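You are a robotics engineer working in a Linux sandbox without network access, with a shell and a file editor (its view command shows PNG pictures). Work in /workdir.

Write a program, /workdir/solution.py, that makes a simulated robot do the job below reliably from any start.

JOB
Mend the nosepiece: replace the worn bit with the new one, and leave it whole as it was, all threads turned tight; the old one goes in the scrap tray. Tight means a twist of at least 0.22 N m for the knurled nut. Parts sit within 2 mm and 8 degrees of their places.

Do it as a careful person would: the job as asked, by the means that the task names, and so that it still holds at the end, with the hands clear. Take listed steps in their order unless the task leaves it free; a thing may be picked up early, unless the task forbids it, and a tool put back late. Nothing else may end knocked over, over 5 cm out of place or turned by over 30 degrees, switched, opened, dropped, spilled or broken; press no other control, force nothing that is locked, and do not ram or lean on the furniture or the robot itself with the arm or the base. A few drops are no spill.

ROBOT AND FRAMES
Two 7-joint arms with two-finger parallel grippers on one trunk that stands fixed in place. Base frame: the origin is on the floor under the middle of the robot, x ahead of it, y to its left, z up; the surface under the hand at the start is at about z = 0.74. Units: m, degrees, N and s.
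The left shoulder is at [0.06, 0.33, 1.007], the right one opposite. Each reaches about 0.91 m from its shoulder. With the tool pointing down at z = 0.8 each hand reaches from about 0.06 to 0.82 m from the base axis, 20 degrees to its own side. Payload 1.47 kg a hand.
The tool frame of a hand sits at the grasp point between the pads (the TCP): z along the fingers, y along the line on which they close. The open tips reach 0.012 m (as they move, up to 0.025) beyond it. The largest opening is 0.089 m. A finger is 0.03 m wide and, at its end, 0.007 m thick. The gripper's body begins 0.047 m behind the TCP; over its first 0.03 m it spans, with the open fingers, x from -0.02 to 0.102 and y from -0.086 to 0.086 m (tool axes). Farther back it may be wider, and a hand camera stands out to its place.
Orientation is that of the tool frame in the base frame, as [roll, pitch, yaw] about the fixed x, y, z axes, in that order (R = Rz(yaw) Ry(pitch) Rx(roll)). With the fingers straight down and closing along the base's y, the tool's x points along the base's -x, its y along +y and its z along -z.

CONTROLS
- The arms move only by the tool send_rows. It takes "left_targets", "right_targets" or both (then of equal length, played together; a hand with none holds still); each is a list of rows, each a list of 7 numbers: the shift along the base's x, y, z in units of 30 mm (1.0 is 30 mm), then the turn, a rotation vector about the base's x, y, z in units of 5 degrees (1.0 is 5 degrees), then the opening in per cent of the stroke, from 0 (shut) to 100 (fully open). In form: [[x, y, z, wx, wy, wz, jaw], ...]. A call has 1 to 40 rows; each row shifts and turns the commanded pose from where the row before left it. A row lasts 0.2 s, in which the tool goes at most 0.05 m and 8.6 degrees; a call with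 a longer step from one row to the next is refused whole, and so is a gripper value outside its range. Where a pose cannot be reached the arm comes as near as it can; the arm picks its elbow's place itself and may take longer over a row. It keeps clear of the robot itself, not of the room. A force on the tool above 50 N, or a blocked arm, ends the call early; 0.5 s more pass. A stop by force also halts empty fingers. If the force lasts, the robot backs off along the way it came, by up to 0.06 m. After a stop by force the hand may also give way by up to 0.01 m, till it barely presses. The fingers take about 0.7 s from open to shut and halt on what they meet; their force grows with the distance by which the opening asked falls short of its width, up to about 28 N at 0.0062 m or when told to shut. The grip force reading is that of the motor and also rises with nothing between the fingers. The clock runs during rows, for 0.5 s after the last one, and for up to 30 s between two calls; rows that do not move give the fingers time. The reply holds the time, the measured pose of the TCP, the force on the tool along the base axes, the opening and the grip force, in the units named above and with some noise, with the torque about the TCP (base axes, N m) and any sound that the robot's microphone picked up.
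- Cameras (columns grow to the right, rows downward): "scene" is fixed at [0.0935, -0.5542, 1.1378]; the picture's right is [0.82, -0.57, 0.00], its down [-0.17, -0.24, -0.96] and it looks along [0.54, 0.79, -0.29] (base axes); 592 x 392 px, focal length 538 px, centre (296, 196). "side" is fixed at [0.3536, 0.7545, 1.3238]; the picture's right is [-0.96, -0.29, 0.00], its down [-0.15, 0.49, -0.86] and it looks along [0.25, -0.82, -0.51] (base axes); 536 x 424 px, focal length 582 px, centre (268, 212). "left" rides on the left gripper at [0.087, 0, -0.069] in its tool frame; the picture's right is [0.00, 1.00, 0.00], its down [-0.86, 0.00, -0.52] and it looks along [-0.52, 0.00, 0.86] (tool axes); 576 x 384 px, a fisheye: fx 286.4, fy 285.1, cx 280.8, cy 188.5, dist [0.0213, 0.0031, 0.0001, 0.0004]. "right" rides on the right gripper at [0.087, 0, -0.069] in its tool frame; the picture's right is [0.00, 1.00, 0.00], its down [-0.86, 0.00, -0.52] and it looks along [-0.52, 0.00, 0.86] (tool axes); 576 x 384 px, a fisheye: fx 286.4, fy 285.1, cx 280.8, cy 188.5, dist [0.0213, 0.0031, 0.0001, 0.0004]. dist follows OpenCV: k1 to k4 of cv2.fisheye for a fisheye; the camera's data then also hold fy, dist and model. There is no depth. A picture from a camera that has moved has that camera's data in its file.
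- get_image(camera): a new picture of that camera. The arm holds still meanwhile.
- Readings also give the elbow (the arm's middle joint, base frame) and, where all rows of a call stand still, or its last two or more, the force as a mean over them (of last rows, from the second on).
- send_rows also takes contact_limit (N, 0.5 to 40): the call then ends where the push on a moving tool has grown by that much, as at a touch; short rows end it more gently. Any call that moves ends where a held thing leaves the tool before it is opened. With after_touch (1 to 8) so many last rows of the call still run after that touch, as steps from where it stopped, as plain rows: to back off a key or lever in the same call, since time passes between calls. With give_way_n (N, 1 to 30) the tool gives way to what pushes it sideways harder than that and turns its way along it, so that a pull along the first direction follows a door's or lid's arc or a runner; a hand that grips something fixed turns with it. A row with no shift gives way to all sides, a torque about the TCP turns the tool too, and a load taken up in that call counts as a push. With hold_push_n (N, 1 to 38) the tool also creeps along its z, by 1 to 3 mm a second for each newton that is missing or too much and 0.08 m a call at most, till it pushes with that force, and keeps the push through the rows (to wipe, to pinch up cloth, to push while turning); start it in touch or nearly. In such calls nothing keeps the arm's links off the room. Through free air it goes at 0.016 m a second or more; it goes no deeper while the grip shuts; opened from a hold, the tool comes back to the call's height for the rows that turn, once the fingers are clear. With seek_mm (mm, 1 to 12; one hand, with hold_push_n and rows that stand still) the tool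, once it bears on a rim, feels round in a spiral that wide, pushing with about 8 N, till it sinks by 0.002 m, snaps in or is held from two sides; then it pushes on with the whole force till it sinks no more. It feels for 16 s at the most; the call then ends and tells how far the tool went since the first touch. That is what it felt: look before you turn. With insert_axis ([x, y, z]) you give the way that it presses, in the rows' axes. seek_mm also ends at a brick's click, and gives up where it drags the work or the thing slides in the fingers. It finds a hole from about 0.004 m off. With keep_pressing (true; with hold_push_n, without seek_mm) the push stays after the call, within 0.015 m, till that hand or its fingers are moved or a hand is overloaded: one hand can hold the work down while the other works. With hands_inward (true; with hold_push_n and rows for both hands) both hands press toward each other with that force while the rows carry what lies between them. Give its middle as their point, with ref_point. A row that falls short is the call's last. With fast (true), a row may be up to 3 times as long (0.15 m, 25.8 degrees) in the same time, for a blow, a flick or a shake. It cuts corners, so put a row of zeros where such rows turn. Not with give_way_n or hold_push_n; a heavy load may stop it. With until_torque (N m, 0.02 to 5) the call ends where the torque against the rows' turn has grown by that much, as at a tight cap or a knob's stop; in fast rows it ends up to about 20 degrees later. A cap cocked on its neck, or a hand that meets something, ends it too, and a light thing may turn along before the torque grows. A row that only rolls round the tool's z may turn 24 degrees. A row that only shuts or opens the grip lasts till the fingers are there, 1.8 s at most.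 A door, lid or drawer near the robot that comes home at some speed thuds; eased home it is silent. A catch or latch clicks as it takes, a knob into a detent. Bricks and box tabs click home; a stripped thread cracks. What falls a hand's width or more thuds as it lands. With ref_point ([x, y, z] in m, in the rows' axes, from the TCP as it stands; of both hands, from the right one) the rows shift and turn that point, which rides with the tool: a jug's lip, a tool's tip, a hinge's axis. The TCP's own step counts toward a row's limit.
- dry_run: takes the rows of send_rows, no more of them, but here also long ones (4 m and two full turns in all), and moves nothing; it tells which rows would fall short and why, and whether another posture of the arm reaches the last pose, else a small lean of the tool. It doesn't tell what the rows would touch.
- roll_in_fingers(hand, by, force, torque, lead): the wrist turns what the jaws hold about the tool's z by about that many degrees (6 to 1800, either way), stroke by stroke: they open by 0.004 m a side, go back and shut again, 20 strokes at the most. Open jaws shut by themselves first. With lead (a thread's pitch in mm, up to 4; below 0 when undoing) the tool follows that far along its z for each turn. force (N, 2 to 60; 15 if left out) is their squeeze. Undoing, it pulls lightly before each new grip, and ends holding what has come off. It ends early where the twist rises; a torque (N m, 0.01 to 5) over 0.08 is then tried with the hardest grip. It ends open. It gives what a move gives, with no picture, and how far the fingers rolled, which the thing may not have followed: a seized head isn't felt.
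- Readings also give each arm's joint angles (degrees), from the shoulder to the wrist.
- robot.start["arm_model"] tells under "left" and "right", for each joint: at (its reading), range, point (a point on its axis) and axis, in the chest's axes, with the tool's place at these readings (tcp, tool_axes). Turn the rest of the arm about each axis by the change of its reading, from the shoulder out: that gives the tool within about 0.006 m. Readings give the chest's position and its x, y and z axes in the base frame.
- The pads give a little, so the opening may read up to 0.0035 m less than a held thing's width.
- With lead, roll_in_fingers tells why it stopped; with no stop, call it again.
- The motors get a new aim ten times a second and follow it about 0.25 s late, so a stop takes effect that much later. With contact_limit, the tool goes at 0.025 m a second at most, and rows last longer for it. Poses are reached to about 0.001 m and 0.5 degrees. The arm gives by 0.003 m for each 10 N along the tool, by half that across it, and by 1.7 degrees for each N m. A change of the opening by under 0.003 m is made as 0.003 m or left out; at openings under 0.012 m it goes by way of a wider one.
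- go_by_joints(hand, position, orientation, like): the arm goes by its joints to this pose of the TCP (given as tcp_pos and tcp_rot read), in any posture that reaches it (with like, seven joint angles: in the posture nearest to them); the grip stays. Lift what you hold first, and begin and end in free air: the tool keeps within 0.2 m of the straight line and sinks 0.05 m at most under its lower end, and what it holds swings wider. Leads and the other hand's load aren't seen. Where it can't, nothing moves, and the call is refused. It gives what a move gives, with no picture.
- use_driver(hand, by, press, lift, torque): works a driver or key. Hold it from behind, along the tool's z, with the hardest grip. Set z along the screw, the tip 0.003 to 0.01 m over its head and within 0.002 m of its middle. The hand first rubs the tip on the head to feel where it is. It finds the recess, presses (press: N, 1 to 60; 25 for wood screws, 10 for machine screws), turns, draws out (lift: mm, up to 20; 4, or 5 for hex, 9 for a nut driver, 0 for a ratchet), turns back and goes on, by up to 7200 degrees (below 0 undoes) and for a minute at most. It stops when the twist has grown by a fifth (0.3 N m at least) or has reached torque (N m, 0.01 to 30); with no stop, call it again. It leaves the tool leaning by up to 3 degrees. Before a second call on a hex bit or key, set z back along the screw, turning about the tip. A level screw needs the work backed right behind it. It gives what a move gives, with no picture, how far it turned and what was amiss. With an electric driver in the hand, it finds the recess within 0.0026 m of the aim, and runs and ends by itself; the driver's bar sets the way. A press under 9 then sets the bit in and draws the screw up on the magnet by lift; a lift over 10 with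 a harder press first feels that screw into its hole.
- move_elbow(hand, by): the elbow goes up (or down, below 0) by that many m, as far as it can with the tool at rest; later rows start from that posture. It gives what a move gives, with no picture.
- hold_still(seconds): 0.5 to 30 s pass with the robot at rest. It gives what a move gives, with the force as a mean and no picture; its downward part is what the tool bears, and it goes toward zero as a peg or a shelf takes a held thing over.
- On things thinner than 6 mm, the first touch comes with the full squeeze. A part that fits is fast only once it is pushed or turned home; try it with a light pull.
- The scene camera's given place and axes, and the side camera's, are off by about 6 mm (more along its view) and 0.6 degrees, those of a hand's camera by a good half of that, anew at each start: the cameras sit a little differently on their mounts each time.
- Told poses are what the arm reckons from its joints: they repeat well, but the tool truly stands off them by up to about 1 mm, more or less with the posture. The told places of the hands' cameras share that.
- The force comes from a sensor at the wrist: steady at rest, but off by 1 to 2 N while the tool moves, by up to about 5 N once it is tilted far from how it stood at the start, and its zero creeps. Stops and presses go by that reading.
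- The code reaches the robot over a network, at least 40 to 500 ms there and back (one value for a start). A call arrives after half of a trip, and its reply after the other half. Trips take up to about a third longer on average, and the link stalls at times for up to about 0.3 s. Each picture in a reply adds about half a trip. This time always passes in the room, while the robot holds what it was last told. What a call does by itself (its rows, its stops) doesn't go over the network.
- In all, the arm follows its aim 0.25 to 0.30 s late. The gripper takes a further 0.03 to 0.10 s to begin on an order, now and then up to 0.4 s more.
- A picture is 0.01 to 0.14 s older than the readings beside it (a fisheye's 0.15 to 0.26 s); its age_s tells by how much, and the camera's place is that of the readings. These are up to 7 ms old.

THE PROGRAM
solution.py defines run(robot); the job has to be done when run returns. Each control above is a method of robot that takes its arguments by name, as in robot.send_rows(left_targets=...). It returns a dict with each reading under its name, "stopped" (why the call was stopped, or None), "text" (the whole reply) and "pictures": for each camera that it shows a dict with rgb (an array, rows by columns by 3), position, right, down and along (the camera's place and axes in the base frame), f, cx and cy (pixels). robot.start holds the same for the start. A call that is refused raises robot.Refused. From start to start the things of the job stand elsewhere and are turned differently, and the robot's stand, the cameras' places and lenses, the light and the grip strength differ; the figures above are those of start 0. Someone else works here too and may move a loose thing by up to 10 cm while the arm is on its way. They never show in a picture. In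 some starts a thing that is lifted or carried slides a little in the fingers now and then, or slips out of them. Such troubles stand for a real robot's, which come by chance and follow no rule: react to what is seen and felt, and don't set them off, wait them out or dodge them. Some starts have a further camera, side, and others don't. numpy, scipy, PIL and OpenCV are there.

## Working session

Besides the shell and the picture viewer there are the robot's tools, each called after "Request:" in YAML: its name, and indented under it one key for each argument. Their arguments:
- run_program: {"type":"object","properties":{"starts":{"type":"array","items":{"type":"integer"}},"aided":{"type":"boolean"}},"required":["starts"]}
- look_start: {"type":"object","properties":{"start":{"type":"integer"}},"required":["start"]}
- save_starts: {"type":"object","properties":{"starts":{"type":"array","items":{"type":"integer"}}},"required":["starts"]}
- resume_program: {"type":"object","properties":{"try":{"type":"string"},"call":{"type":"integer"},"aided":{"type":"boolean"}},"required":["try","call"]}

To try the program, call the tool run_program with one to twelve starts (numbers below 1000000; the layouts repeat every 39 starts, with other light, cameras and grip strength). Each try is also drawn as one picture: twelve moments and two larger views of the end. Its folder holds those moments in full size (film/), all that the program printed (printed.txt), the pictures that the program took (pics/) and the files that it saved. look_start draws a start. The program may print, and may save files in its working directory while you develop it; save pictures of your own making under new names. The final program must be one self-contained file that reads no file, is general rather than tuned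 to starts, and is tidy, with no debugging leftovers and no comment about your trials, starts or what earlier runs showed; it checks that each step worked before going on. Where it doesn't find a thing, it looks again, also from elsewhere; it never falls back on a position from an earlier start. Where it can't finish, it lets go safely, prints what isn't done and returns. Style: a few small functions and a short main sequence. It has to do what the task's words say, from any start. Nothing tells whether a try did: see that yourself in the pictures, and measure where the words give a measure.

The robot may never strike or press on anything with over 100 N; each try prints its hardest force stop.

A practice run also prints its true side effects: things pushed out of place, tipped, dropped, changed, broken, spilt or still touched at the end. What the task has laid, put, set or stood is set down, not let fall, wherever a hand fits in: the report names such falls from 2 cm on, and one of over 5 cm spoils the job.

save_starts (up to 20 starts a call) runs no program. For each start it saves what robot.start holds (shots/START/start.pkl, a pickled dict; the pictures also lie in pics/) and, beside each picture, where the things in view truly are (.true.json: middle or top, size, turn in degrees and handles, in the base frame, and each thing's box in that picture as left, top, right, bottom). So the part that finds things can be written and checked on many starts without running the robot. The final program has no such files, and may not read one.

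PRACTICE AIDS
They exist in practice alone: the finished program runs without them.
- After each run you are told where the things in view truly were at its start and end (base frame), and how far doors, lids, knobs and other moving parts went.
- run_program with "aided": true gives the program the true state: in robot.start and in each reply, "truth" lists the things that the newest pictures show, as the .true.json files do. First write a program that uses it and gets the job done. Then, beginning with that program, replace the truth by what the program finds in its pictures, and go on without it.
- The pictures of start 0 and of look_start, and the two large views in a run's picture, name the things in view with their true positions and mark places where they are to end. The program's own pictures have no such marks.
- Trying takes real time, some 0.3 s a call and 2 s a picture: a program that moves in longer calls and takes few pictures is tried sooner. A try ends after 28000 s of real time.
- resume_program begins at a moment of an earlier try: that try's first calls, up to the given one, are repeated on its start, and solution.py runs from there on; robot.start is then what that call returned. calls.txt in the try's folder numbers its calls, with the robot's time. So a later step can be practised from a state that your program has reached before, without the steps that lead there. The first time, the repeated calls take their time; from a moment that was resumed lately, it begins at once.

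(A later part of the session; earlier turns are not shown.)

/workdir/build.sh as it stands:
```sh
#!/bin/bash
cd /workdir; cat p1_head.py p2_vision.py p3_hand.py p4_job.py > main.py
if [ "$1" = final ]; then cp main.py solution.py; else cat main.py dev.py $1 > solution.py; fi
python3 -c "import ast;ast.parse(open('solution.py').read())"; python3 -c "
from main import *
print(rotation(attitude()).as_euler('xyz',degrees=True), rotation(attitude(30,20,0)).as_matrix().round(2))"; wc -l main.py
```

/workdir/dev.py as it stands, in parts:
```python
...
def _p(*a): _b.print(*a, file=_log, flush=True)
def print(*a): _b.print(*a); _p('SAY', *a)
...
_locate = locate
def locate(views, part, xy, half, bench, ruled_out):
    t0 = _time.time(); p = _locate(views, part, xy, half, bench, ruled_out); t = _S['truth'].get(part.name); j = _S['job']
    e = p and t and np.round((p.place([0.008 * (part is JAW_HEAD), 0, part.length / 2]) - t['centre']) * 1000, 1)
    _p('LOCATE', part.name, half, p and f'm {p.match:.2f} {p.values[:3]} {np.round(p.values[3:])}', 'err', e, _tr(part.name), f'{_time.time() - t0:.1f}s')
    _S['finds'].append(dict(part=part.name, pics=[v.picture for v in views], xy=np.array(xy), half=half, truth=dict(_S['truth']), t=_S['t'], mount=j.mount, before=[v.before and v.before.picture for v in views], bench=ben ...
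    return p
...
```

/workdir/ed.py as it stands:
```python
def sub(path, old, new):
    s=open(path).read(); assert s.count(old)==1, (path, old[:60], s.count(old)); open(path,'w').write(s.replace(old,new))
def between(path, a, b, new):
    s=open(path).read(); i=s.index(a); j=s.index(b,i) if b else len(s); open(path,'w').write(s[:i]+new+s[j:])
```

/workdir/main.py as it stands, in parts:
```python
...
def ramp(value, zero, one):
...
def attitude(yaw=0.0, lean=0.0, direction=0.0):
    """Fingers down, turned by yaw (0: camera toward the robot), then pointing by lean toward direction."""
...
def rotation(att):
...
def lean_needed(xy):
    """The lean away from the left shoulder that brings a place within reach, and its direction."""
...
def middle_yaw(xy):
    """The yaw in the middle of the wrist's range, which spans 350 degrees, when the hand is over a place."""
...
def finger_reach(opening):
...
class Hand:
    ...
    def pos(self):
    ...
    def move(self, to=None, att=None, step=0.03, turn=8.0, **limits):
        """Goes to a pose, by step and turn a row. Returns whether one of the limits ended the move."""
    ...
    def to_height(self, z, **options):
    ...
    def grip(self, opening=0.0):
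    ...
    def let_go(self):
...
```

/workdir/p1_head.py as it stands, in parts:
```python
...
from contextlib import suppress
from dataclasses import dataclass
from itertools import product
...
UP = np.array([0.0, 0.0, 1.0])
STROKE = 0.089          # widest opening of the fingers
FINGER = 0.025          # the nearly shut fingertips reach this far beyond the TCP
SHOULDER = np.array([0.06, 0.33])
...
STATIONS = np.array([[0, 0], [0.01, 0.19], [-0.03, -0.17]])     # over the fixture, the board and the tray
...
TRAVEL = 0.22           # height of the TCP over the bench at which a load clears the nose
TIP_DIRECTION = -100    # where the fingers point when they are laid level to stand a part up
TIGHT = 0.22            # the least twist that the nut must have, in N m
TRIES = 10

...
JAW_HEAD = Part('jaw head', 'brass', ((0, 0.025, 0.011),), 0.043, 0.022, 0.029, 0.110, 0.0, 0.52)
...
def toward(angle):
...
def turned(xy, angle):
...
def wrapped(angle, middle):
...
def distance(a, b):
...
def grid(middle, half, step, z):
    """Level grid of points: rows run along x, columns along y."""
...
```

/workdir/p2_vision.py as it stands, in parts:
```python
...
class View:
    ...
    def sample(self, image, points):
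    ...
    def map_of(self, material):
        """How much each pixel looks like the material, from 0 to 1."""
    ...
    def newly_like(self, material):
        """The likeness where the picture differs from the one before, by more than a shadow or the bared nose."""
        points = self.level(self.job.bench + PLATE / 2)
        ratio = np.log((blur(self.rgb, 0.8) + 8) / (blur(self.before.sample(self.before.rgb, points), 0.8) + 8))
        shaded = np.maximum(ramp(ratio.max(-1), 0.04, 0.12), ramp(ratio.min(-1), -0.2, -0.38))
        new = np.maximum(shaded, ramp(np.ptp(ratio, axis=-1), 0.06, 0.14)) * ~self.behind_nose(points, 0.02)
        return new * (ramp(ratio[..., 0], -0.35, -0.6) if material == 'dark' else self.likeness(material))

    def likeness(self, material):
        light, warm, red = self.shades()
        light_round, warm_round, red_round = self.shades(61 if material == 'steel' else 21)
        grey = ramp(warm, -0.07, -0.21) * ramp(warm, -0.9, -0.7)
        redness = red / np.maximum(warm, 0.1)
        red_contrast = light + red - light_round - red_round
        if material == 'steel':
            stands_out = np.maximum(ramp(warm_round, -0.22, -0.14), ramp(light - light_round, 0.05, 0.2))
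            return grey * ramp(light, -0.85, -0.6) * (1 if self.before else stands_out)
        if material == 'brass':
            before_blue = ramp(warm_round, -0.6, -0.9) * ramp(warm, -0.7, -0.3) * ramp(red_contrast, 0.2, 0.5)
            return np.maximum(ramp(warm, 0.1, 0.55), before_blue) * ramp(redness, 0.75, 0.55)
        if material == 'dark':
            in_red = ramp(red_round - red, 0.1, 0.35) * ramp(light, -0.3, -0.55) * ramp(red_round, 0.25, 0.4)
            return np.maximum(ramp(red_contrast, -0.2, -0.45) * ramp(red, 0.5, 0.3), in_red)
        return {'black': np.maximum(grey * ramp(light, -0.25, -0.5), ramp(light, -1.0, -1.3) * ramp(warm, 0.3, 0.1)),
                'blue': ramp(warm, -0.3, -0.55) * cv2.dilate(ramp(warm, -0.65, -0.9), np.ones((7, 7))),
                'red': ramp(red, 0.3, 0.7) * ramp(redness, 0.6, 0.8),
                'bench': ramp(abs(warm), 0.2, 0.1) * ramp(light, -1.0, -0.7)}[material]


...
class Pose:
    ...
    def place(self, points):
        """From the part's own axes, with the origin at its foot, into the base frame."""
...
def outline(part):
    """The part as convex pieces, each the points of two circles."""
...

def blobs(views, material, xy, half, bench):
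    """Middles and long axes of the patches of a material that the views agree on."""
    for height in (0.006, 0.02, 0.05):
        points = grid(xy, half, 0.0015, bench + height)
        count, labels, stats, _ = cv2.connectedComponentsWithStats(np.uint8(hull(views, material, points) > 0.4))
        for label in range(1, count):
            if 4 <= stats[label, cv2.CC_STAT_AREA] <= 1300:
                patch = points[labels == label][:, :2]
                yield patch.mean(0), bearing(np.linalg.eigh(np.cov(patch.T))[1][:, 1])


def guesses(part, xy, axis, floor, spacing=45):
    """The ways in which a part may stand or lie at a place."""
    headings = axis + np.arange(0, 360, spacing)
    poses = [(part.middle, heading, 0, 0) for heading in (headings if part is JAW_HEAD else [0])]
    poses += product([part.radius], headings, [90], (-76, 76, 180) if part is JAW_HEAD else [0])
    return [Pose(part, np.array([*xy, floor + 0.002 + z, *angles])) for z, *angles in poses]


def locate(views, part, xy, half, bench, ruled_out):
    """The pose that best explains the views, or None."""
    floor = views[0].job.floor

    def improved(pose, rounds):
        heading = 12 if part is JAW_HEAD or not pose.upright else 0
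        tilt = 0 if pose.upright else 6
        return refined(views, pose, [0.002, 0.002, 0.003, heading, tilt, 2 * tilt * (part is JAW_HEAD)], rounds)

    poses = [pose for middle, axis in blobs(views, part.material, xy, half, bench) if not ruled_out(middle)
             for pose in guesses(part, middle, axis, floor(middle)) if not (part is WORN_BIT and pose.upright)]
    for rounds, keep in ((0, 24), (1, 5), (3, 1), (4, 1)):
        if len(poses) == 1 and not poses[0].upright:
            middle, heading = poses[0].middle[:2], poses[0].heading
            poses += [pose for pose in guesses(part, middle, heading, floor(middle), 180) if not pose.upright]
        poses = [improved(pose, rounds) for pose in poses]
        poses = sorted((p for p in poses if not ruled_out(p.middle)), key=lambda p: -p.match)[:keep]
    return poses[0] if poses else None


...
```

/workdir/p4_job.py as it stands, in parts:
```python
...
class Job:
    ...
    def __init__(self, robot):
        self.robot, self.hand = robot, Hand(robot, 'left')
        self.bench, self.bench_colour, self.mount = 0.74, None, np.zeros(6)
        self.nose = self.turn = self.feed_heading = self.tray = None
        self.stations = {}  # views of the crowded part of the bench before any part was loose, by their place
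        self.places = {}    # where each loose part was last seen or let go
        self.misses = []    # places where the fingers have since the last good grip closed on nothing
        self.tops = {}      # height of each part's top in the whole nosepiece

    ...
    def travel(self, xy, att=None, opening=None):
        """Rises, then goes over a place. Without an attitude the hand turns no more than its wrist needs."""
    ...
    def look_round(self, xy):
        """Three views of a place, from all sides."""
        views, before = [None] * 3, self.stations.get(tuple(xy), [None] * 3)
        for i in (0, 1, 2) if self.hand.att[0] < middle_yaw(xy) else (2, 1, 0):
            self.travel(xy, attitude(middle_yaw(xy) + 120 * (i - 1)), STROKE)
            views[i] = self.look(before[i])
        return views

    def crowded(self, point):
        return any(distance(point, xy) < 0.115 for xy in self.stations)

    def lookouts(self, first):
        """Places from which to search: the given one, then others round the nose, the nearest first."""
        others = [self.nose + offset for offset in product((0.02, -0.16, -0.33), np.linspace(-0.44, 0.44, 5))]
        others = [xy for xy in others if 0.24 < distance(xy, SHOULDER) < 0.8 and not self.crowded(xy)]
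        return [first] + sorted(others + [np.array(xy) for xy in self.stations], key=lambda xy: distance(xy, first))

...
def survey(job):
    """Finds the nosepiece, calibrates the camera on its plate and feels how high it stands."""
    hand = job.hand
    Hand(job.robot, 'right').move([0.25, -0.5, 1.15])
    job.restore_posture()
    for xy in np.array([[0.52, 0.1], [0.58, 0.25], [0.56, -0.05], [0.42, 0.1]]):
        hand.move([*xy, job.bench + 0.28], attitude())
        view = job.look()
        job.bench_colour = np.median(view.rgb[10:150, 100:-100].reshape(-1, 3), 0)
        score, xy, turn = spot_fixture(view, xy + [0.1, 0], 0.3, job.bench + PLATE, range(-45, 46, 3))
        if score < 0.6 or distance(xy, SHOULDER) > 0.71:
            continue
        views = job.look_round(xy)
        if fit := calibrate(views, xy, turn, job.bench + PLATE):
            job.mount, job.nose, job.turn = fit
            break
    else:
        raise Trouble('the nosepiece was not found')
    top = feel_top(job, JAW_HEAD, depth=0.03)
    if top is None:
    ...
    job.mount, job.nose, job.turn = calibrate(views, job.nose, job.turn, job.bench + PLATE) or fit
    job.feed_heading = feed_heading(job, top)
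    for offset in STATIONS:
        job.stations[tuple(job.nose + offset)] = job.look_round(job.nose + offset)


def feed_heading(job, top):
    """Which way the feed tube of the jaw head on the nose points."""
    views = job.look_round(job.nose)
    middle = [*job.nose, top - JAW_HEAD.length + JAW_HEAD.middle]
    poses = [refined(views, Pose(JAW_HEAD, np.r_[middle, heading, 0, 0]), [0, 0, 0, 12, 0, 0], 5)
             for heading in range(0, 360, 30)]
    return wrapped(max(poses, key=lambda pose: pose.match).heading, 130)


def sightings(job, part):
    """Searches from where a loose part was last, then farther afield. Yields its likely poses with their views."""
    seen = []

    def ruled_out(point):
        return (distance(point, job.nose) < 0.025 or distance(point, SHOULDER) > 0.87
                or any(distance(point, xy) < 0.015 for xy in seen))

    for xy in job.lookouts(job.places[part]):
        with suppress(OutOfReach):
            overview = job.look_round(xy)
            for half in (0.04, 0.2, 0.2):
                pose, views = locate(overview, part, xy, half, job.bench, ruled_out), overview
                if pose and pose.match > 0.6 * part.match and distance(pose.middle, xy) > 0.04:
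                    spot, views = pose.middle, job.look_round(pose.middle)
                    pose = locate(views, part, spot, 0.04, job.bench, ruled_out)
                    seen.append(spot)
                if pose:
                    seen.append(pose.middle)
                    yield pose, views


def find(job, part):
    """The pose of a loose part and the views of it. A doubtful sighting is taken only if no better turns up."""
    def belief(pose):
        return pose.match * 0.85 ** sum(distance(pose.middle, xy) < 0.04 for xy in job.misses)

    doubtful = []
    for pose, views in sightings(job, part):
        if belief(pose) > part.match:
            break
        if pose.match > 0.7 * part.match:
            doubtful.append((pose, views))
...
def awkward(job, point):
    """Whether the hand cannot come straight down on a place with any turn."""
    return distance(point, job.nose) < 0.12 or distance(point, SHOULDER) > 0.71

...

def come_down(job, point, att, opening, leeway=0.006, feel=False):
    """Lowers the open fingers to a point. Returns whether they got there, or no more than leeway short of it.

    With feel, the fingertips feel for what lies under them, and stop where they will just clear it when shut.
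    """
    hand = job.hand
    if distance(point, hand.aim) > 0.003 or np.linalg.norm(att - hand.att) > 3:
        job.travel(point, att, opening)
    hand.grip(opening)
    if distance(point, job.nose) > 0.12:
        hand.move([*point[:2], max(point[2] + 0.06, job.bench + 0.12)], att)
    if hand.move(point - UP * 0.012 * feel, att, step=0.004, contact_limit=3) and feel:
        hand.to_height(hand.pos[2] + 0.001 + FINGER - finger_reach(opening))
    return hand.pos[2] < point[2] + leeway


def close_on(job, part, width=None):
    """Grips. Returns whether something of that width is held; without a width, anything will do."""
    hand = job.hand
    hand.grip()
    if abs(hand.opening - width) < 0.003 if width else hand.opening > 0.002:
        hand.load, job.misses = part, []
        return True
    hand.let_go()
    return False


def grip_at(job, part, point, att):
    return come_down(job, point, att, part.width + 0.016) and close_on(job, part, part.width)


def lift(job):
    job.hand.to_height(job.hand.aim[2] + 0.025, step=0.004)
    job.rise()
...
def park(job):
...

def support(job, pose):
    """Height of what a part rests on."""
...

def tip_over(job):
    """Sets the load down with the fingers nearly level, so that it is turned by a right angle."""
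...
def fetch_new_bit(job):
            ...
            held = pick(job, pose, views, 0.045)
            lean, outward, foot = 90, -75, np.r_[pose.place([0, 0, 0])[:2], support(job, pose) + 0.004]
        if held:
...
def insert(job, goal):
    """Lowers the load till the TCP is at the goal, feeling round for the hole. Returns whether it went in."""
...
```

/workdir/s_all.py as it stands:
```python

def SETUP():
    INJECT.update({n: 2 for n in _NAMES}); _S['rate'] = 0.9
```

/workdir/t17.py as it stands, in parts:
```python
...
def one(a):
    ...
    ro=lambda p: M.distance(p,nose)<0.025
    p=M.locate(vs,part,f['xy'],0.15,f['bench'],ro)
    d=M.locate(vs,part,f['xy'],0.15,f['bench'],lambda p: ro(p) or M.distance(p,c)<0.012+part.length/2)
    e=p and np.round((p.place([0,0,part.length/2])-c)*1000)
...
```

```bash
cd /workdir && cat > e3.py <<'EOF'
from ed import *
sub('p2_vision.py',"        return new * (ramp(ratio[..., 0], -0.35, -0.6) if material == 'dark' else self.likeness(material))\n",
"""        if material == 'dark':
            red = np.float32(ratio[..., 0])
            return new * ramp(red - cv2.morphologyEx(red, cv2.MORPH_CLOSE, np.ones((11, 11))), -0.2, -0.45) * ramp(red, -0.25, -0.5)
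        return new * self.likeness(material)
""")
EOF
python3 e3.py && ./build.sh s_exp.py && for n in  "worn bit"; do echo == $n; python3 t17.py "$n" | tr -s ' '; done; python3 t18.py "034_start1,worn bit,0" "034_start18,worn bit,0" "034_start16,worn bit,0" "034_start2,worn bit,0"
```

```text
[1.80000000e+02 1.27222187e-14 1.80000000e+02] [[-0.81 -0.47  0.34]
 [-0.5   0.87  0.  ]
 [-0.3  -0.17 -0.94]]
1165 main.py
== worn bit
034_1,,0 off [-125 -31 5] y-147 t93 | m 0.69 e [2 1 2] [304 86] | decoy 0.40 [104 34 13] t102
034_1,,1 off [-135 -221 5] y-147 t93 | m 0.50 e [231 53 9] [472 64] | decoy 0.50 [106 22 14] t64
034_10,,0 off [-23 -54 12] y11 t94 | m 0.58 e [ 1 -2 -1] [282 92] | decoy 0.36 [-97 42 10] t110
034_10,,1 off [-13 136 12] y11 t94 | m 0.66 e [-0 0 0] [283 90] | decoy 0.26 [-75 39 7] t74
034_13,,0 off [-53 -3 8] y122 t93 | m 0.59 e [ 2 0 -1] [31 91] | decoy 0.22 [ -25 -165 16] t72
034_13,,1 off [ -83 -173 8] y122 t93 | m 0.38 e [ 25 313 8] [123 120] | decoy 0.38 [-58 140 17] t120
034_16,,0 off [-14 92 10] y-26 t83 | m 0.62 e [-0 2 -2] [62 83] | decoy 0.44 [102 -28 7] t96
034_16,,1 off [-44 -78 10] y-26 t83 | m 0.61 e [ 0 0 -0] [60 81] | decoy 0.30 [77 -4 9] t89
034_17,,0 off [-26 3 21] y-15 t72 | m 0.36 e [ -7 -20 -9] [427 69] | decoy 0.27 [-51 -27 4] t101
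034_17,,1 off [ -56 -167 21] y-15 t72 | m 0.19 e [ 18 112 2] [270 120] | decoy 0.19 [-39 -56 22] t120
034_18,,0 off [-66 43 11] y41 t102 | m 0.30 e [-15 17 -8] [130 95] | decoy 0.22 [-3 78 7] t105
034_18,,1 off [ -76 -147 11] y41 t102 | m 0.58 e [-7 7 -3] [123 92] | decoy 0.24 [ 1 60 9] t108
034_2,,0 off [ 41 -80 5] y-88 t93 | m 0.47 e [-13 3 -2] [167 93] | decoy 0.35 [ -58 -115 4] t95
034_2,,1 off [71 90 5] y-88 t93 | m 0.67 e [ 1 0 -2] [167 93] | decoy 0.18 [ -36 -139 11] t101
034_3,,0 off [-16 47 22] y166 t64 | m 0.53 e [-0 1 -1] [265 61] | decoy 0.27 [ 15 -102 6] t90
034_3,,1 off [ -26 -143 22] y166 t64 | m 0.57 e [-1 -1 -0] [264 65]
034_5,,0 off [ 82 -11 10] y72 t84 | m 0.61 e [ 0 -1 -1] [-174 80] | decoy 0.27 [ 58 143 13] t114
034_5,,1 off [112 159 10] y72 t84 | m 0.66 e [ 1 2 -6] [185 86]
034_start1,worn bit,0 [0.508, -0.025, 0.744] 93
034_start18,worn bit,0 [0.567, 0.097, 0.75] 102
034_start16,worn bit,0 [0.59, -0.023, 0.749] 83
034_start2,worn bit,0 [0.674, 0.074, 0.744] 93
```

```bash
cd /workdir && cat > e3.py <<'EOF'
from ed import *
between('p2_vision.py',"        if material == 'dark':\n            red = np.float32","        return new * self.likeness","")
sub('p2_vision.py',"(headings if part is JAW_HEAD else [0])]","(headings if part is JAW_HEAD else [20])]")
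sub('p1_head.py',"TRIES = 10","TRIES = 20")
between('p4_job.py',"    def crowded(","    def lookouts",'''    def crowded(self, point):
        return point[0] > self.nose[0] - 0.115 and abs(point[1] - self.nose[1]) < 0.3

''')
sub('p4_job.py',"""        self.misses = []    # places where the fingers have since the last good grip closed on nothing
""","""        self.misses = []    # places where the fingers have, since the last good grip, not got hold of the part
        self.blocked = []   # the fingers' footprints in those tries
""")
between('p4_job.py',"def sightings(","def find(job",'''def sightings(job, part):
    """Searches from where a loose part was last, then farther afield. Yields its likely poses with their views."""
    last, seen = job.places[part], []

    def needs_station(point):
        return part.material != 'brass' and job.crowded(point)

    def best(views, xy, half):
        def ruled_out(point):
            return (distance(point, job.nose) < 0.025 or distance(point, SHOULDER) > 0.87
                    or np.any(abs(point[:2] - job.nose) > [0.43, 0.61])     # off the bench
                    or needs_station(point) and not views[0].before
                    or any(distance(point, place) < 0.015 for place in seen))
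        return locate(views, part, xy, half, ruled_out)

    for xy in job.lookouts(last)[int(needs_station(last)):]:
        with suppress(OutOfReach):
            overview = job.look_round(xy)
            for middle, half in ((last, 0.04), (xy, 0.2), (xy, 0.2))[distance(xy, last) > 0.12:]:
                pose, views = best(overview, middle, half), overview
                if pose and pose.match > 0.6 * part.match and distance(pose.middle, xy) > 0.04:
                    spot = pose.middle
                    if not needs_station(spot):
                        views = job.look_round(spot)
                        pose = best(views, spot, 0.04)
                        seen.append(spot)
                if pose:
                    seen.append(pose.middle)
                    yield pose, views


''')
sub('p4_job.py',"[distance(xy, last) > 0.12:]","[int(distance(xy, last) > 0.12):]")
sub('p4_job.py',"            self.travel(xy, attitude(middle_yaw(xy) + 120 * (i - 1)), STROKE)\n","            self.travel([max(xy[0], NEAREST), xy[1]], attitude(middle_yaw(xy) + 120 * (i - 1)), STROKE)\n")
sub('p1_head.py',"TIP_DIRECTION =","NEAREST = 0.32          # nearer to the trunk than this the hand cannot turn freely\nTIP_DIRECTION =")
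sub('p4_job.py',"return distance(point, job.nose) < 0.12 or distance(point, SHOULDER) > 0.71","return distance(point, job.nose) < 0.12 or distance(point, SHOULDER) > 0.71 or point[0] < NEAREST")
sub('p2_vision.py',"def locate(views, part, xy, half, bench, ruled_out):","def locate(views, part, xy, half, ruled_out):")
sub('p2_vision.py',"blobs(views, part.material, xy, half, bench) if","blobs(views, part.material, xy, half) if")
sub('p2_vision.py',"def blobs(views, material, xy, half, bench):","def blobs(views, material, xy, half):")
sub('p2_vision.py',"grid(xy, half, 0.0015, bench + height)","grid(xy, half, 0.0015, views[0].job.bench + height)")
sub('dev.py',"def locate(views, part, xy, half, bench, ruled_out):","def locate(views, part, xy, half, ruled_out):")
sub('dev.py',"_locate(views, part, xy, half, bench, ruled_out)","_locate(views, part, xy, half, ruled_out)")
sub('dev.py',"bench=bench,","bench=j.bench,")
sub('dev.py',"_p('LOCATE', part.name, half,","_p('LOCATE', part.name, half, 'S' if views[0].before else '-',")
s=open('t17.py').read().replace(",f['bench'],ro)",",ro)").replace(",f['bench'],lambda",",lambda"); open('t17.py','w').write(s)

between('p4_job.py',"def come_down(","def lift(job)",'''def come_down(job, point, att, opening, leeway=0.006, feel=False):
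    """Lowers the open fingers to a point. Returns whether they got there, or no more than leeway short of it.

    With feel, the fingertips feel for what lies under them, and stop where they will just clear it when shut.
    """
    hand, swing = job.hand, FINGER - finger_reach(opening)
    if distance(point, hand.aim) > 0.003 or np.linalg.norm(att - hand.att) > 3:
        job.travel(point, att, opening)
    hand.grip(opening)
    if distance(point, job.nose) > 0.12:
        hand.move([*point[:2], max(point[2] + 0.06, job.bench + 0.12)], att)
    hand.move(point - UP * (swing + 0.005) * feel, att, step=0.004, contact_limit=3)
    if feel:
        hand.to_height(hand.pos[2] + swing + 0.001)
    return hand.pos[2] < point[2] + leeway


def close_on(job, part, width, less=0.003):
    """Grips. Returns whether something of that width is held, or something narrower by up to less."""
    hand = job.hand
    hand.grip()
    if max(width - less, 0.002) < hand.opening < width + 0.003:
        hand.load, job.misses, job.blocked = part, [], []
        return True
    hand.let_go()
    return False


def grip_at(job, part, point, att):
    return come_down(job, point, att, part.width + 0.016) and close_on(job, part, part.width)


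''')
between('p4_job.py',"def support(","def tip_over(",'''def support(job, height):
    """The height of what a part rests on, from that of its underside as seen."""
    return job.bench if height < job.bench + 0.005 else height


@dataclass
class Grasp:
    xy: np.ndarray
    att: np.ndarray
    width: float
    heights: np.ndarray     # of the piece of the part between the fingers

    @property
    def prints(self):
        """The places under the open fingertips."""
        sides = np.outer([1, -1], self.width / 2 + np.array([0.005, 0.01, 0.015])).ravel()
        return self.xy + turned(list(product(np.linspace(-0.017, 0.017, 7), sides)), self.att[0])


def grasp_of(pose, yaw, shift):
    """The grasp of a part with a yaw, shifted from its middle away from the camera's side."""
    points = np.linspace(*np.split(pose.place(outline(pose.part)), 2, 1), 9).reshape(-1, 3)
    along, across = turned(points[:, :2] - pose.middle[:2], -yaw).T
    taken = abs(along - shift) < 0.015
    xy = pose.middle[:2] + turned([shift, (across[taken].min() + across[taken].max()) / 2], yaw)
    lean, outward = lean_needed(xy)
    att = attitude(wrapped(yaw, middle_yaw(xy)), lean * (distance(xy, SHOULDER) > 0.71), outward)
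    return Grasp(xy, att, np.ptp(across[taken]), points[taken, 2])


def reach_for(job, pose, grasp, room):
    """Brings the fingertips down round a loose part, with so much room. Returns whether they got low enough."""
    fingers, floor = rotation(grasp.att).apply(UP), support(job, grasp.heights.min())
    point = np.r_[grasp.xy, floor + 0.015 * np.hypot(*fingers[:2])] - fingers * FINGER
    leeway = 0.006 if pose.upright else grasp.heights.mean() - floor + 0.001
    leeway += min(0.0005 * len(job.blocked), 0.004)
    with suppress(OutOfReach):
        point[2] += (pose.part.hold - FINGER) * pose.upright
        return come_down(job, point, grasp.att, grasp.width + room, leeway, feel=not pose.upright)
    return False


def grasps(job, pose, views):
    """The ways to grip a part anyhow, each with how unpromising it looks."""
    for yaw in pose.heading + np.arange(0, 360, 15):
        slack = 0.011 + (pose.part.length / 2 - 0.007) * abs(toward(yaw - pose.heading)[0]) * (not pose.upright)
        for shift in np.linspace(-slack, slack, 7):
            grasp = grasp_of(pose, yaw, shift)
            points = np.insert(grasp.prints, 2, job.bench, 1)[None]
            bare = np.max([view.sample(view.map_of('bench'), points) for view in views], 0)
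            behind, beside = turned(job.nose - grasp.xy, -yaw)
            meets_nose = ramp(behind, 0.05, 0.03) * ramp(behind, -0.13, -0.11) * ramp(abs(beside), 0.11, 0.09)
            meets_trunk = ramp(grasp.xy[0] - 0.1 * toward(yaw)[0], NEAREST - 0.1, NEAREST - 0.15)
            meets_bench = (np.linalg.norm(grasp.att[1:]) + grasp.att[1:] @ toward(yaw)) / 20
            askew = abs(toward(2 * (yaw - pose.heading))[1]) * (not pose.upright)
            if grasp.width < 0.046 and abs(grasp.att[0] - middle_yaw(grasp.xy)) < 168:
                yield ((1 - bare.mean()) ** 0.5 + meets_nose + meets_trunk + meets_bench + 0.3 * askew
                       + 5 * grasp.width + 0.15 * (shift / slack) ** 2), grasp


def bring_into_the_open(job, pose, views):
    """Takes a part that is hard to get at, by whatever the fingers can reach, to the free bench."""
    ways = list(grasps(job, pose, views))

    def cost(way):
        return way[0] + 0.7 * sum((cdist(way[1].prints, prints).min(1) < 0.005).mean() for prints in job.blocked)

    for _ in range(5):
        grasp = min(ways, key=cost)[1]
        job.blocked.append(grasp.prints)
        if reach_for(job, pose, grasp, 0.012):
            if close_on(job, pose.part, grasp.width + 0.002, less=STROKE):
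                lift(job)
                return park(job)
            break
    job.misses.append(pose.middle)


def pick(job, pose, views, along):
    """Grips a standing part by its sides, or a lying one so far from its foot with the camera toward its top.

    Where that cannot be done the part is brought into the open instead. Returns whether it is held.
    """
    part = pose.part
    if pose.upright:
        grasp = replace(grasp_of(pose, pose.heading, 0), width=part.width)
    else:
        grasp = grasp_of(pose, pose.heading + 180, part.middle - along)
    if len(job.misses) < 2 and not awkward(job, grasp.xy) and reach_for(job, pose, grasp, 0.016):
        if close_on(job, part, grasp.width):
            return True
        job.misses.append(pose.middle)
    else:
        bring_into_the_open(job, pose, views)
    return False


''')
sub('p1_head.py',"from dataclasses import dataclass","from dataclasses import dataclass, replace")
sub('p4_job.py',"support(job, pose) + 0.004]","support(job, pose.underside) + 0.004]")
sub('p4_job.py',"""    job.feed_heading = feed_heading(job, top)
    for offset in STATIONS:
        job.stations[tuple(job.nose + offset)] = job.look_round(job.nose + offset)


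def feed_heading(job, top):
    \"\"\"Which way the feed tube of the jaw head on the nose points.\"\"\"
    views = job.look_round(job.nose)
""","""    for offset in STATIONS:
        job.stations[tuple(job.nose + offset)] = job.look_round(job.nose + offset)
    job.feed_heading = feed_heading(job, top, job.stations[tuple(job.nose)])


def feed_heading(job, top, views=None):
    \"\"\"Which way the feed tube of the jaw head on the nose points.\"\"\"
    views = views or job.look_round(job.nose)
""")
sub('p4_job.py',".heading, 130)",".heading, middle_yaw(job.nose))")
EOF
python3 e3.py && ./build.sh s_all.py && grep -n "def lift" -B3 -A5 p4_job.py | head -20
```

```text
[1.80000000e+02 1.27222187e-14 1.80000000e+02] [[-0.81 -0.47  0.34]
 [-0.5   0.87  0.  ]
 [-0.3  -0.17 -0.94]]
1191 main.py
240-    return come_down(job, point, att, part.width + 0.016) and close_on(job, part, part.width)
241-
242-
243:def lift(job):
244-    job.hand.to_height(job.hand.aim[2] + 0.025, step=0.004)
245-    job.rise()
246-
247-
248-def set_down(job, xy):
```

```bash
cd /workdir && grep -h SURVEY runs/03[1-4]*/log.txt | tr -s ' ' | sed -E 's/\[[^]]*\] *(-?[0-9.]+) (0\.7[0-9]{3})[0-9]* \[[^]]*\]/& /' | awk '{print}' | python3 -c "
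import sys,re
for l in sys.stdin:
    m=re.match(r'SURVEY \[(.*?)\] (\S+) (\S+) \[.*?\] (\S+)',l); print(m[1],round(float(m[2])),round(float(m[4])),end=' | ')
"
```

```text
Traceback (most recent call last):
  File "<string>", line 4, in <module>
    m=re.match(r'SURVEY \[(.*?)\] (\S+) (\S+) \[.*?\] (\S+)',l); print(m[1],round(float(m[2])),round(float(m[4])),end=' | ')
                                                                                                     ~~~~~^^^^^^
ValueError: could not convert string to float: 'guide'
```

```bash
cd /workdir && grep -h SURVEY runs/03[1-4]*/log.txt | tr -s ' ' | python3 -c "
import sys,re
for l in sys.stdin:
    m=re.match(r'SURVEY \[(.*?)\] (\S+) (\S+) \[.*?\] (\S+)',l)
    try: print(m[1],round(float(m[2])),round(float(m[4])),end=' | ')
    except: pass
"
```

```text
0.6832 0.2041 0 -1 | 0.6334 0.1558 0 2 | 0.6827 0.1045 0 2 | 0.6336 0.0545 0 1 | 0.6327 0.0048 0 -2 | 0.6329 0.0551 0 -2 | 0.6338 0.0055 0 1 | 0.6329 0.1058 0 -1 | 0.6338 0.105  0 0 | 0.6331 0.0057 0 0 | 0.6832 0.204  0 0 | 0.6333 0.156  0 2 | 0.6337 0.1547 0 -1 | 0.6329 0.1049 0 -1 | 0.634 0.1051 0 0 | 0.6331 0.0057 0 0 | 0.6328 0.0548 0 1 | 0.6336 0.0556 0 0 | 0.6337 0.1547 0 -1 | 0.633 0.1049 0 -1 | 0.633 0.0059 0 -1 | 0.6833 0.204  0 1 | 0.6335 0.0544 0 0 | 0.6336 0.0554 0 -1 | 0.6333 0.0551 0 -2 | 0.6325 0.054  0 -1 | 0.6326 0.1545 0 0 | 0.6329 0.0551 0 -3 | 0.6819 0.1044 0 -2 | 
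```

Request:
run_program:
  starts: [0,1,6,7,15,16]
  aided: true

```text
start 0: the program ran to its end; ended at 265 s after 150 calls; force stops 0; side effects: none; picture: runs/035_start0/film.png
truly, at the start (base frame, m): new bit middle [0.672, -0.038, 0.789], turned -97.0 degrees; guide tube middle [0.633, 0.105, 0.835], turned -90.0 degrees; knurled nut middle [0.633, 0.105, 0.814], turned -90.0 degrees; jaw head middle [0.641, 0.105, 0.872], turned -90.0 degrees; scrap tray top [0.543, -0.095, 0.744], turned -90.0 degrees; scrap tray middle [0.543, -0.095, 0.754], turned -90.0 degrees
truly, at the end (base frame, m): new bit middle [0.672, -0.038, 0.789], turned -97.0 degrees; return spring middle [0.588, 0.195, 0.746], turned 78.0 degrees; guide tube middle [0.504, 0.244, 0.767], turned -88.0 degrees; knurled nut middle [0.504, 0.175, 0.749], turned -88.0 degrees; jaw head middle [0.51, 0.317, 0.761], turned -74.0 degrees; worn bit middle [0.633, 0.105, 0.837], turned -90.0 degrees; scrap tray top [0.543, -0.095, 0.744], turned -90.0 degrees; kitting board middle [0.633, 0.295, 0.748], turned -90.0 degrees; leaflet middle [0.841, 0.182, 0.873], turned -85.0 degrees; scrap tray middle [0.543, -0.095, 0.754], turned -90.0 degrees; kitting board middle [0.669, -0.063, 0.749], turned -97.0 degrees
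Stopped: the return spring is not on the nose. Not done: take off the return spring; lay the worn bit in the scrap tray; put on the new bit; put on the return spring; put on the guide tube; put on the knurled nut; tighten the nut; put on the jaw head.

start 1: the program ran to its end; ended at 4444 s after 3326 calls; force stops 0; side effects: nose bit worn was dropped, not set down; picture: runs/035_start1/film.png
truly, at the start (base frame, m): new bit middle [0.671, -0.155, 0.789], turned -91.0 degrees; guide tube middle [0.633, 0.005, 0.835], turned -90.0 degrees; knurled nut middle [0.633, 0.005, 0.814], turned -90.0 degrees; jaw head middle [0.641, 0.005, 0.872], turned -90.0 degrees; scrap tray top [0.543, -0.195, 0.744], turned -90.0 degrees; scrap tray middle [0.543, -0.195, 0.754], turned -90.0 degrees; kitting board middle [0.633, 0.195, 0.748], turned -90.0 degrees; kitting board middle [0.67, -0.18, 0.749], turned -91.0 degrees
truly, at the end (base frame, m): new bit middle [0.707, -0.091, 0.744], turned 159.0 degrees; return spring middle [0.503, 0.005, 0.751], turned -86.0 degrees; guide tube middle [0.502, 0.146, 0.767], turned -91.0 degrees; knurled nut middle [0.502, 0.076, 0.749], turned -96.0 degrees; jaw head middle [0.368, 0.047, 0.761], turned -70.0 degrees; worn bit middle [0.543, -0.157, 0.748], turned -59.0 degrees; scrap tray top [0.543, -0.195, 0.744], turned -90.0 degrees; kitting board middle [0.633, 0.195, 0.748], turned -90.0 degrees
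Trying again: the jaw head slipped.
Trying again: the knurled nut slipped.
Trying again: the return spring slipped.
Trying again: the worn bit slipped.
Trying again: the new bit slipped.
Trying again: the new bit slipped.
Stopped: the new bit could not be picked up. Not done: put on the new bit; put on the return spring; put on the guide tube; put on the knurled nut; tighten the nut; put on the jaw head.

start 6: the program ran to its end; ended at 1093 s after 534 calls; force stops 0; side effects: none; picture: runs/035_start6/film.png
truly, at the start (base frame, m): new bit middle [0.646, 0.041, 0.789], turned -80.0 degrees; guide tube middle [0.633, 0.155, 0.835], turned -90.0 degrees; knurled nut middle [0.633, 0.155, 0.814], turned -90.0 degrees; jaw head middle [0.641, 0.155, 0.872], turned -90.0 degrees; scrap tray top [0.543, -0.045, 0.744], turned -90.0 degrees; scrap tray middle [0.543, -0.045, 0.754], turned -90.0 degrees
truly, at the end (base frame, m): new bit middle [0.633, 0.154, 0.837], turned -71.0 degrees; guide tube middle [0.634, 0.155, 0.835], turned -103.0 degrees; knurled nut middle [0.633, 0.155, 0.814], turned -120.0 degrees; jaw head middle [0.642, 0.154, 0.871], turned -92.0 degrees; worn bit middle [0.541, -0.046, 0.748], turned 30.0 degrees; scrap tray top [0.543, -0.045, 0.744], turned -90.0 degrees; kitting board middle [0.633, 0.345, 0.748], turned -90.0 degrees; scrap tray middle [0.543, -0.045, 0.754], turned -90.0 degrees; kitting board middle [0.65, 0.015, 0.749], turned -79.0 degrees
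Trying again: the jaw head slipped.
Trying again: the guide tube slipped.
Trying again: the guide tube slipped.
The nut is tightened with 0.41 N m.
Trying again: the jaw head slipped.
Trying again: the jaw head slipped.
Trying again: the jaw head slipped.
The nosepiece is mended and the worn bit lies in the scrap tray.

start 7: the program ran to its end; ended at 1159 s after 636 calls; force stops 0; side effects: none; picture: runs/035_start7/film.png
truly, at the start (base frame, m): new bit middle [0.658, -0.058, 0.789], turned -93.0 degrees; guide tube middle [0.633, 0.105, 0.835], turned -90.0 degrees; knurled nut middle [0.633, 0.105, 0.814], turned -90.0 degrees; jaw head middle [0.641, 0.105, 0.872], turned -90.0 degrees; scrap tray top [0.543, -0.095, 0.744], turned -90.0 degrees; kitting board middle [0.633, 0.295, 0.748], turned -90.0 degrees; scrap tray middle [0.543, -0.095, 0.754], turned -90.0 degrees
truly, at the end (base frame, m): new bit middle [0.633, 0.105, 0.837], turned -31.0 degrees; guide tube middle [0.633, 0.105, 0.835], turned -113.0 degrees; knurled nut middle [0.633, 0.105, 0.814], turned -118.0 degrees; jaw head middle [0.641, 0.104, 0.871], turned -90.0 degrees; worn bit middle [0.543, -0.093, 0.748], turned 30.0 degrees; scrap tray top [0.543, -0.095, 0.744], turned -90.0 degrees; kitting board middle [0.633, 0.295, 0.748], turned -90.0 degrees; scrap tray middle [0.543, -0.095, 0.754], turned -90.0 degrees; leaflet middle [0.865, 0.214, 0.873], turned -93.0 degrees; kitting board middle [0.656, -0.083, 0.749], turned -93.0 degrees
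Trying again: the new bit slipped.
Trying again: the new bit slipped.
Trying again: the return spring slipped.
The nut is tightened with 0.36 N m.
Trying again: the jaw head slipped.
Trying again: the jaw head slipped.
The nosepiece is mended and the worn bit lies in the scrap tray.

start 15: the program ran to its end; ended at 1964 s after 893 calls; force stops 0; side effects: nose jaws was dropped, not set down; nose guide was dropped, not set down; nose nut was dropped, not set down; picture: runs/035_start15/film.png
truly, at the start (base frame, m): new bit middle [0.677, -0.106, 0.789], turned -100.0 degrees; guide tube middle [0.633, 0.055, 0.835], turned -90.0 degrees; knurled nut middle [0.633, 0.055, 0.814], turned -90.0 degrees; jaw head middle [0.641, 0.055, 0.872], turned -90.0 degrees; scrap tray top [0.543, -0.145, 0.744], turned -90.0 degrees; scrap tray middle [0.543, -0.145, 0.754], turned -90.0 degrees; kitting board middle [0.673, -0.13, 0.749], turned -100.0 degrees
truly, at the end (base frame, m): new bit middle [0.633, 0.055, 0.837], turned 135.0 degrees; guide tube middle [0.633, 0.055, 0.835], turned -106.0 degrees; knurled nut middle [0.633, 0.055, 0.814], turned -120.0 degrees; jaw head middle [0.641, 0.055, 0.871], turned -91.0 degrees; worn bit middle [0.546, -0.15, 0.748], turned -151.0 degrees; scrap tray top [0.543, -0.145, 0.744], turned -90.0 degrees; kitting board middle [0.633, 0.245, 0.748], turned -90.0 degrees
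Trying again: the jaw head slipped.
Trying again: the guide tube slipped.
Trying again: the worn bit slipped.
Trying again: the new bit slipped.
Trying again: the new bit slipped.
Trying again: the guide tube slipped.
Trying again: the knurled nut slipped.
Trying again: the knurled nut slipped.
The nut is tightened with 0.41 N m.
Trying again: the jaw head slipped.
The nosepiece is mended and the worn bit lies in the scrap tray.

start 16: the program ran to its end; ended at 1195 s after 583 calls; force stops 0; side effects: none; picture: runs/035_start16/film.png
truly, at the start (base frame, m): new bit middle [0.676, -0.078, 0.789], turned -95.0 degrees; guide tube middle [0.633, 0.055, 0.835], turned -90.0 degrees; knurled nut middle [0.633, 0.055, 0.814], turned -90.0 degrees; jaw head middle [0.641, 0.055, 0.872], turned -90.0 degrees; scrap tray top [0.543, -0.145, 0.744], turned -90.0 degrees; scrap tray middle [0.543, -0.145, 0.754], turned -90.0 degrees; kitting board middle [0.674, -0.103, 0.749], turned -95.0 degrees; kitting board middle [0.633, 0.245, 0.748], turned -90.0 degrees
truly, at the end (base frame, m): new bit middle [0.633, 0.055, 0.837], turned -87.0 degrees; guide tube middle [0.633, 0.055, 0.835], turned -90.0 degrees; knurled nut middle [0.633, 0.055, 0.814], turned -123.0 degrees; jaw head middle [0.641, 0.054, 0.871], turned -93.0 degrees; worn bit middle [0.545, -0.149, 0.748], turned -147.0 degrees; scrap tray top [0.543, -0.145, 0.744], turned -90.0 degrees; kitting board middle [0.633, 0.245, 0.748], turned -90.0 degrees
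Trying again: the guide tube slipped.
Trying again: the return spring slipped.
Trying again: the worn bit slipped.
Trying again: the worn bit slipped.
Trying again: the return spring slipped.
Trying again: the guide tube slipped.
The nut is tightened with 0.36 N m.
The nosepiece is mended and the worn bit lies in the scrap tray.
```

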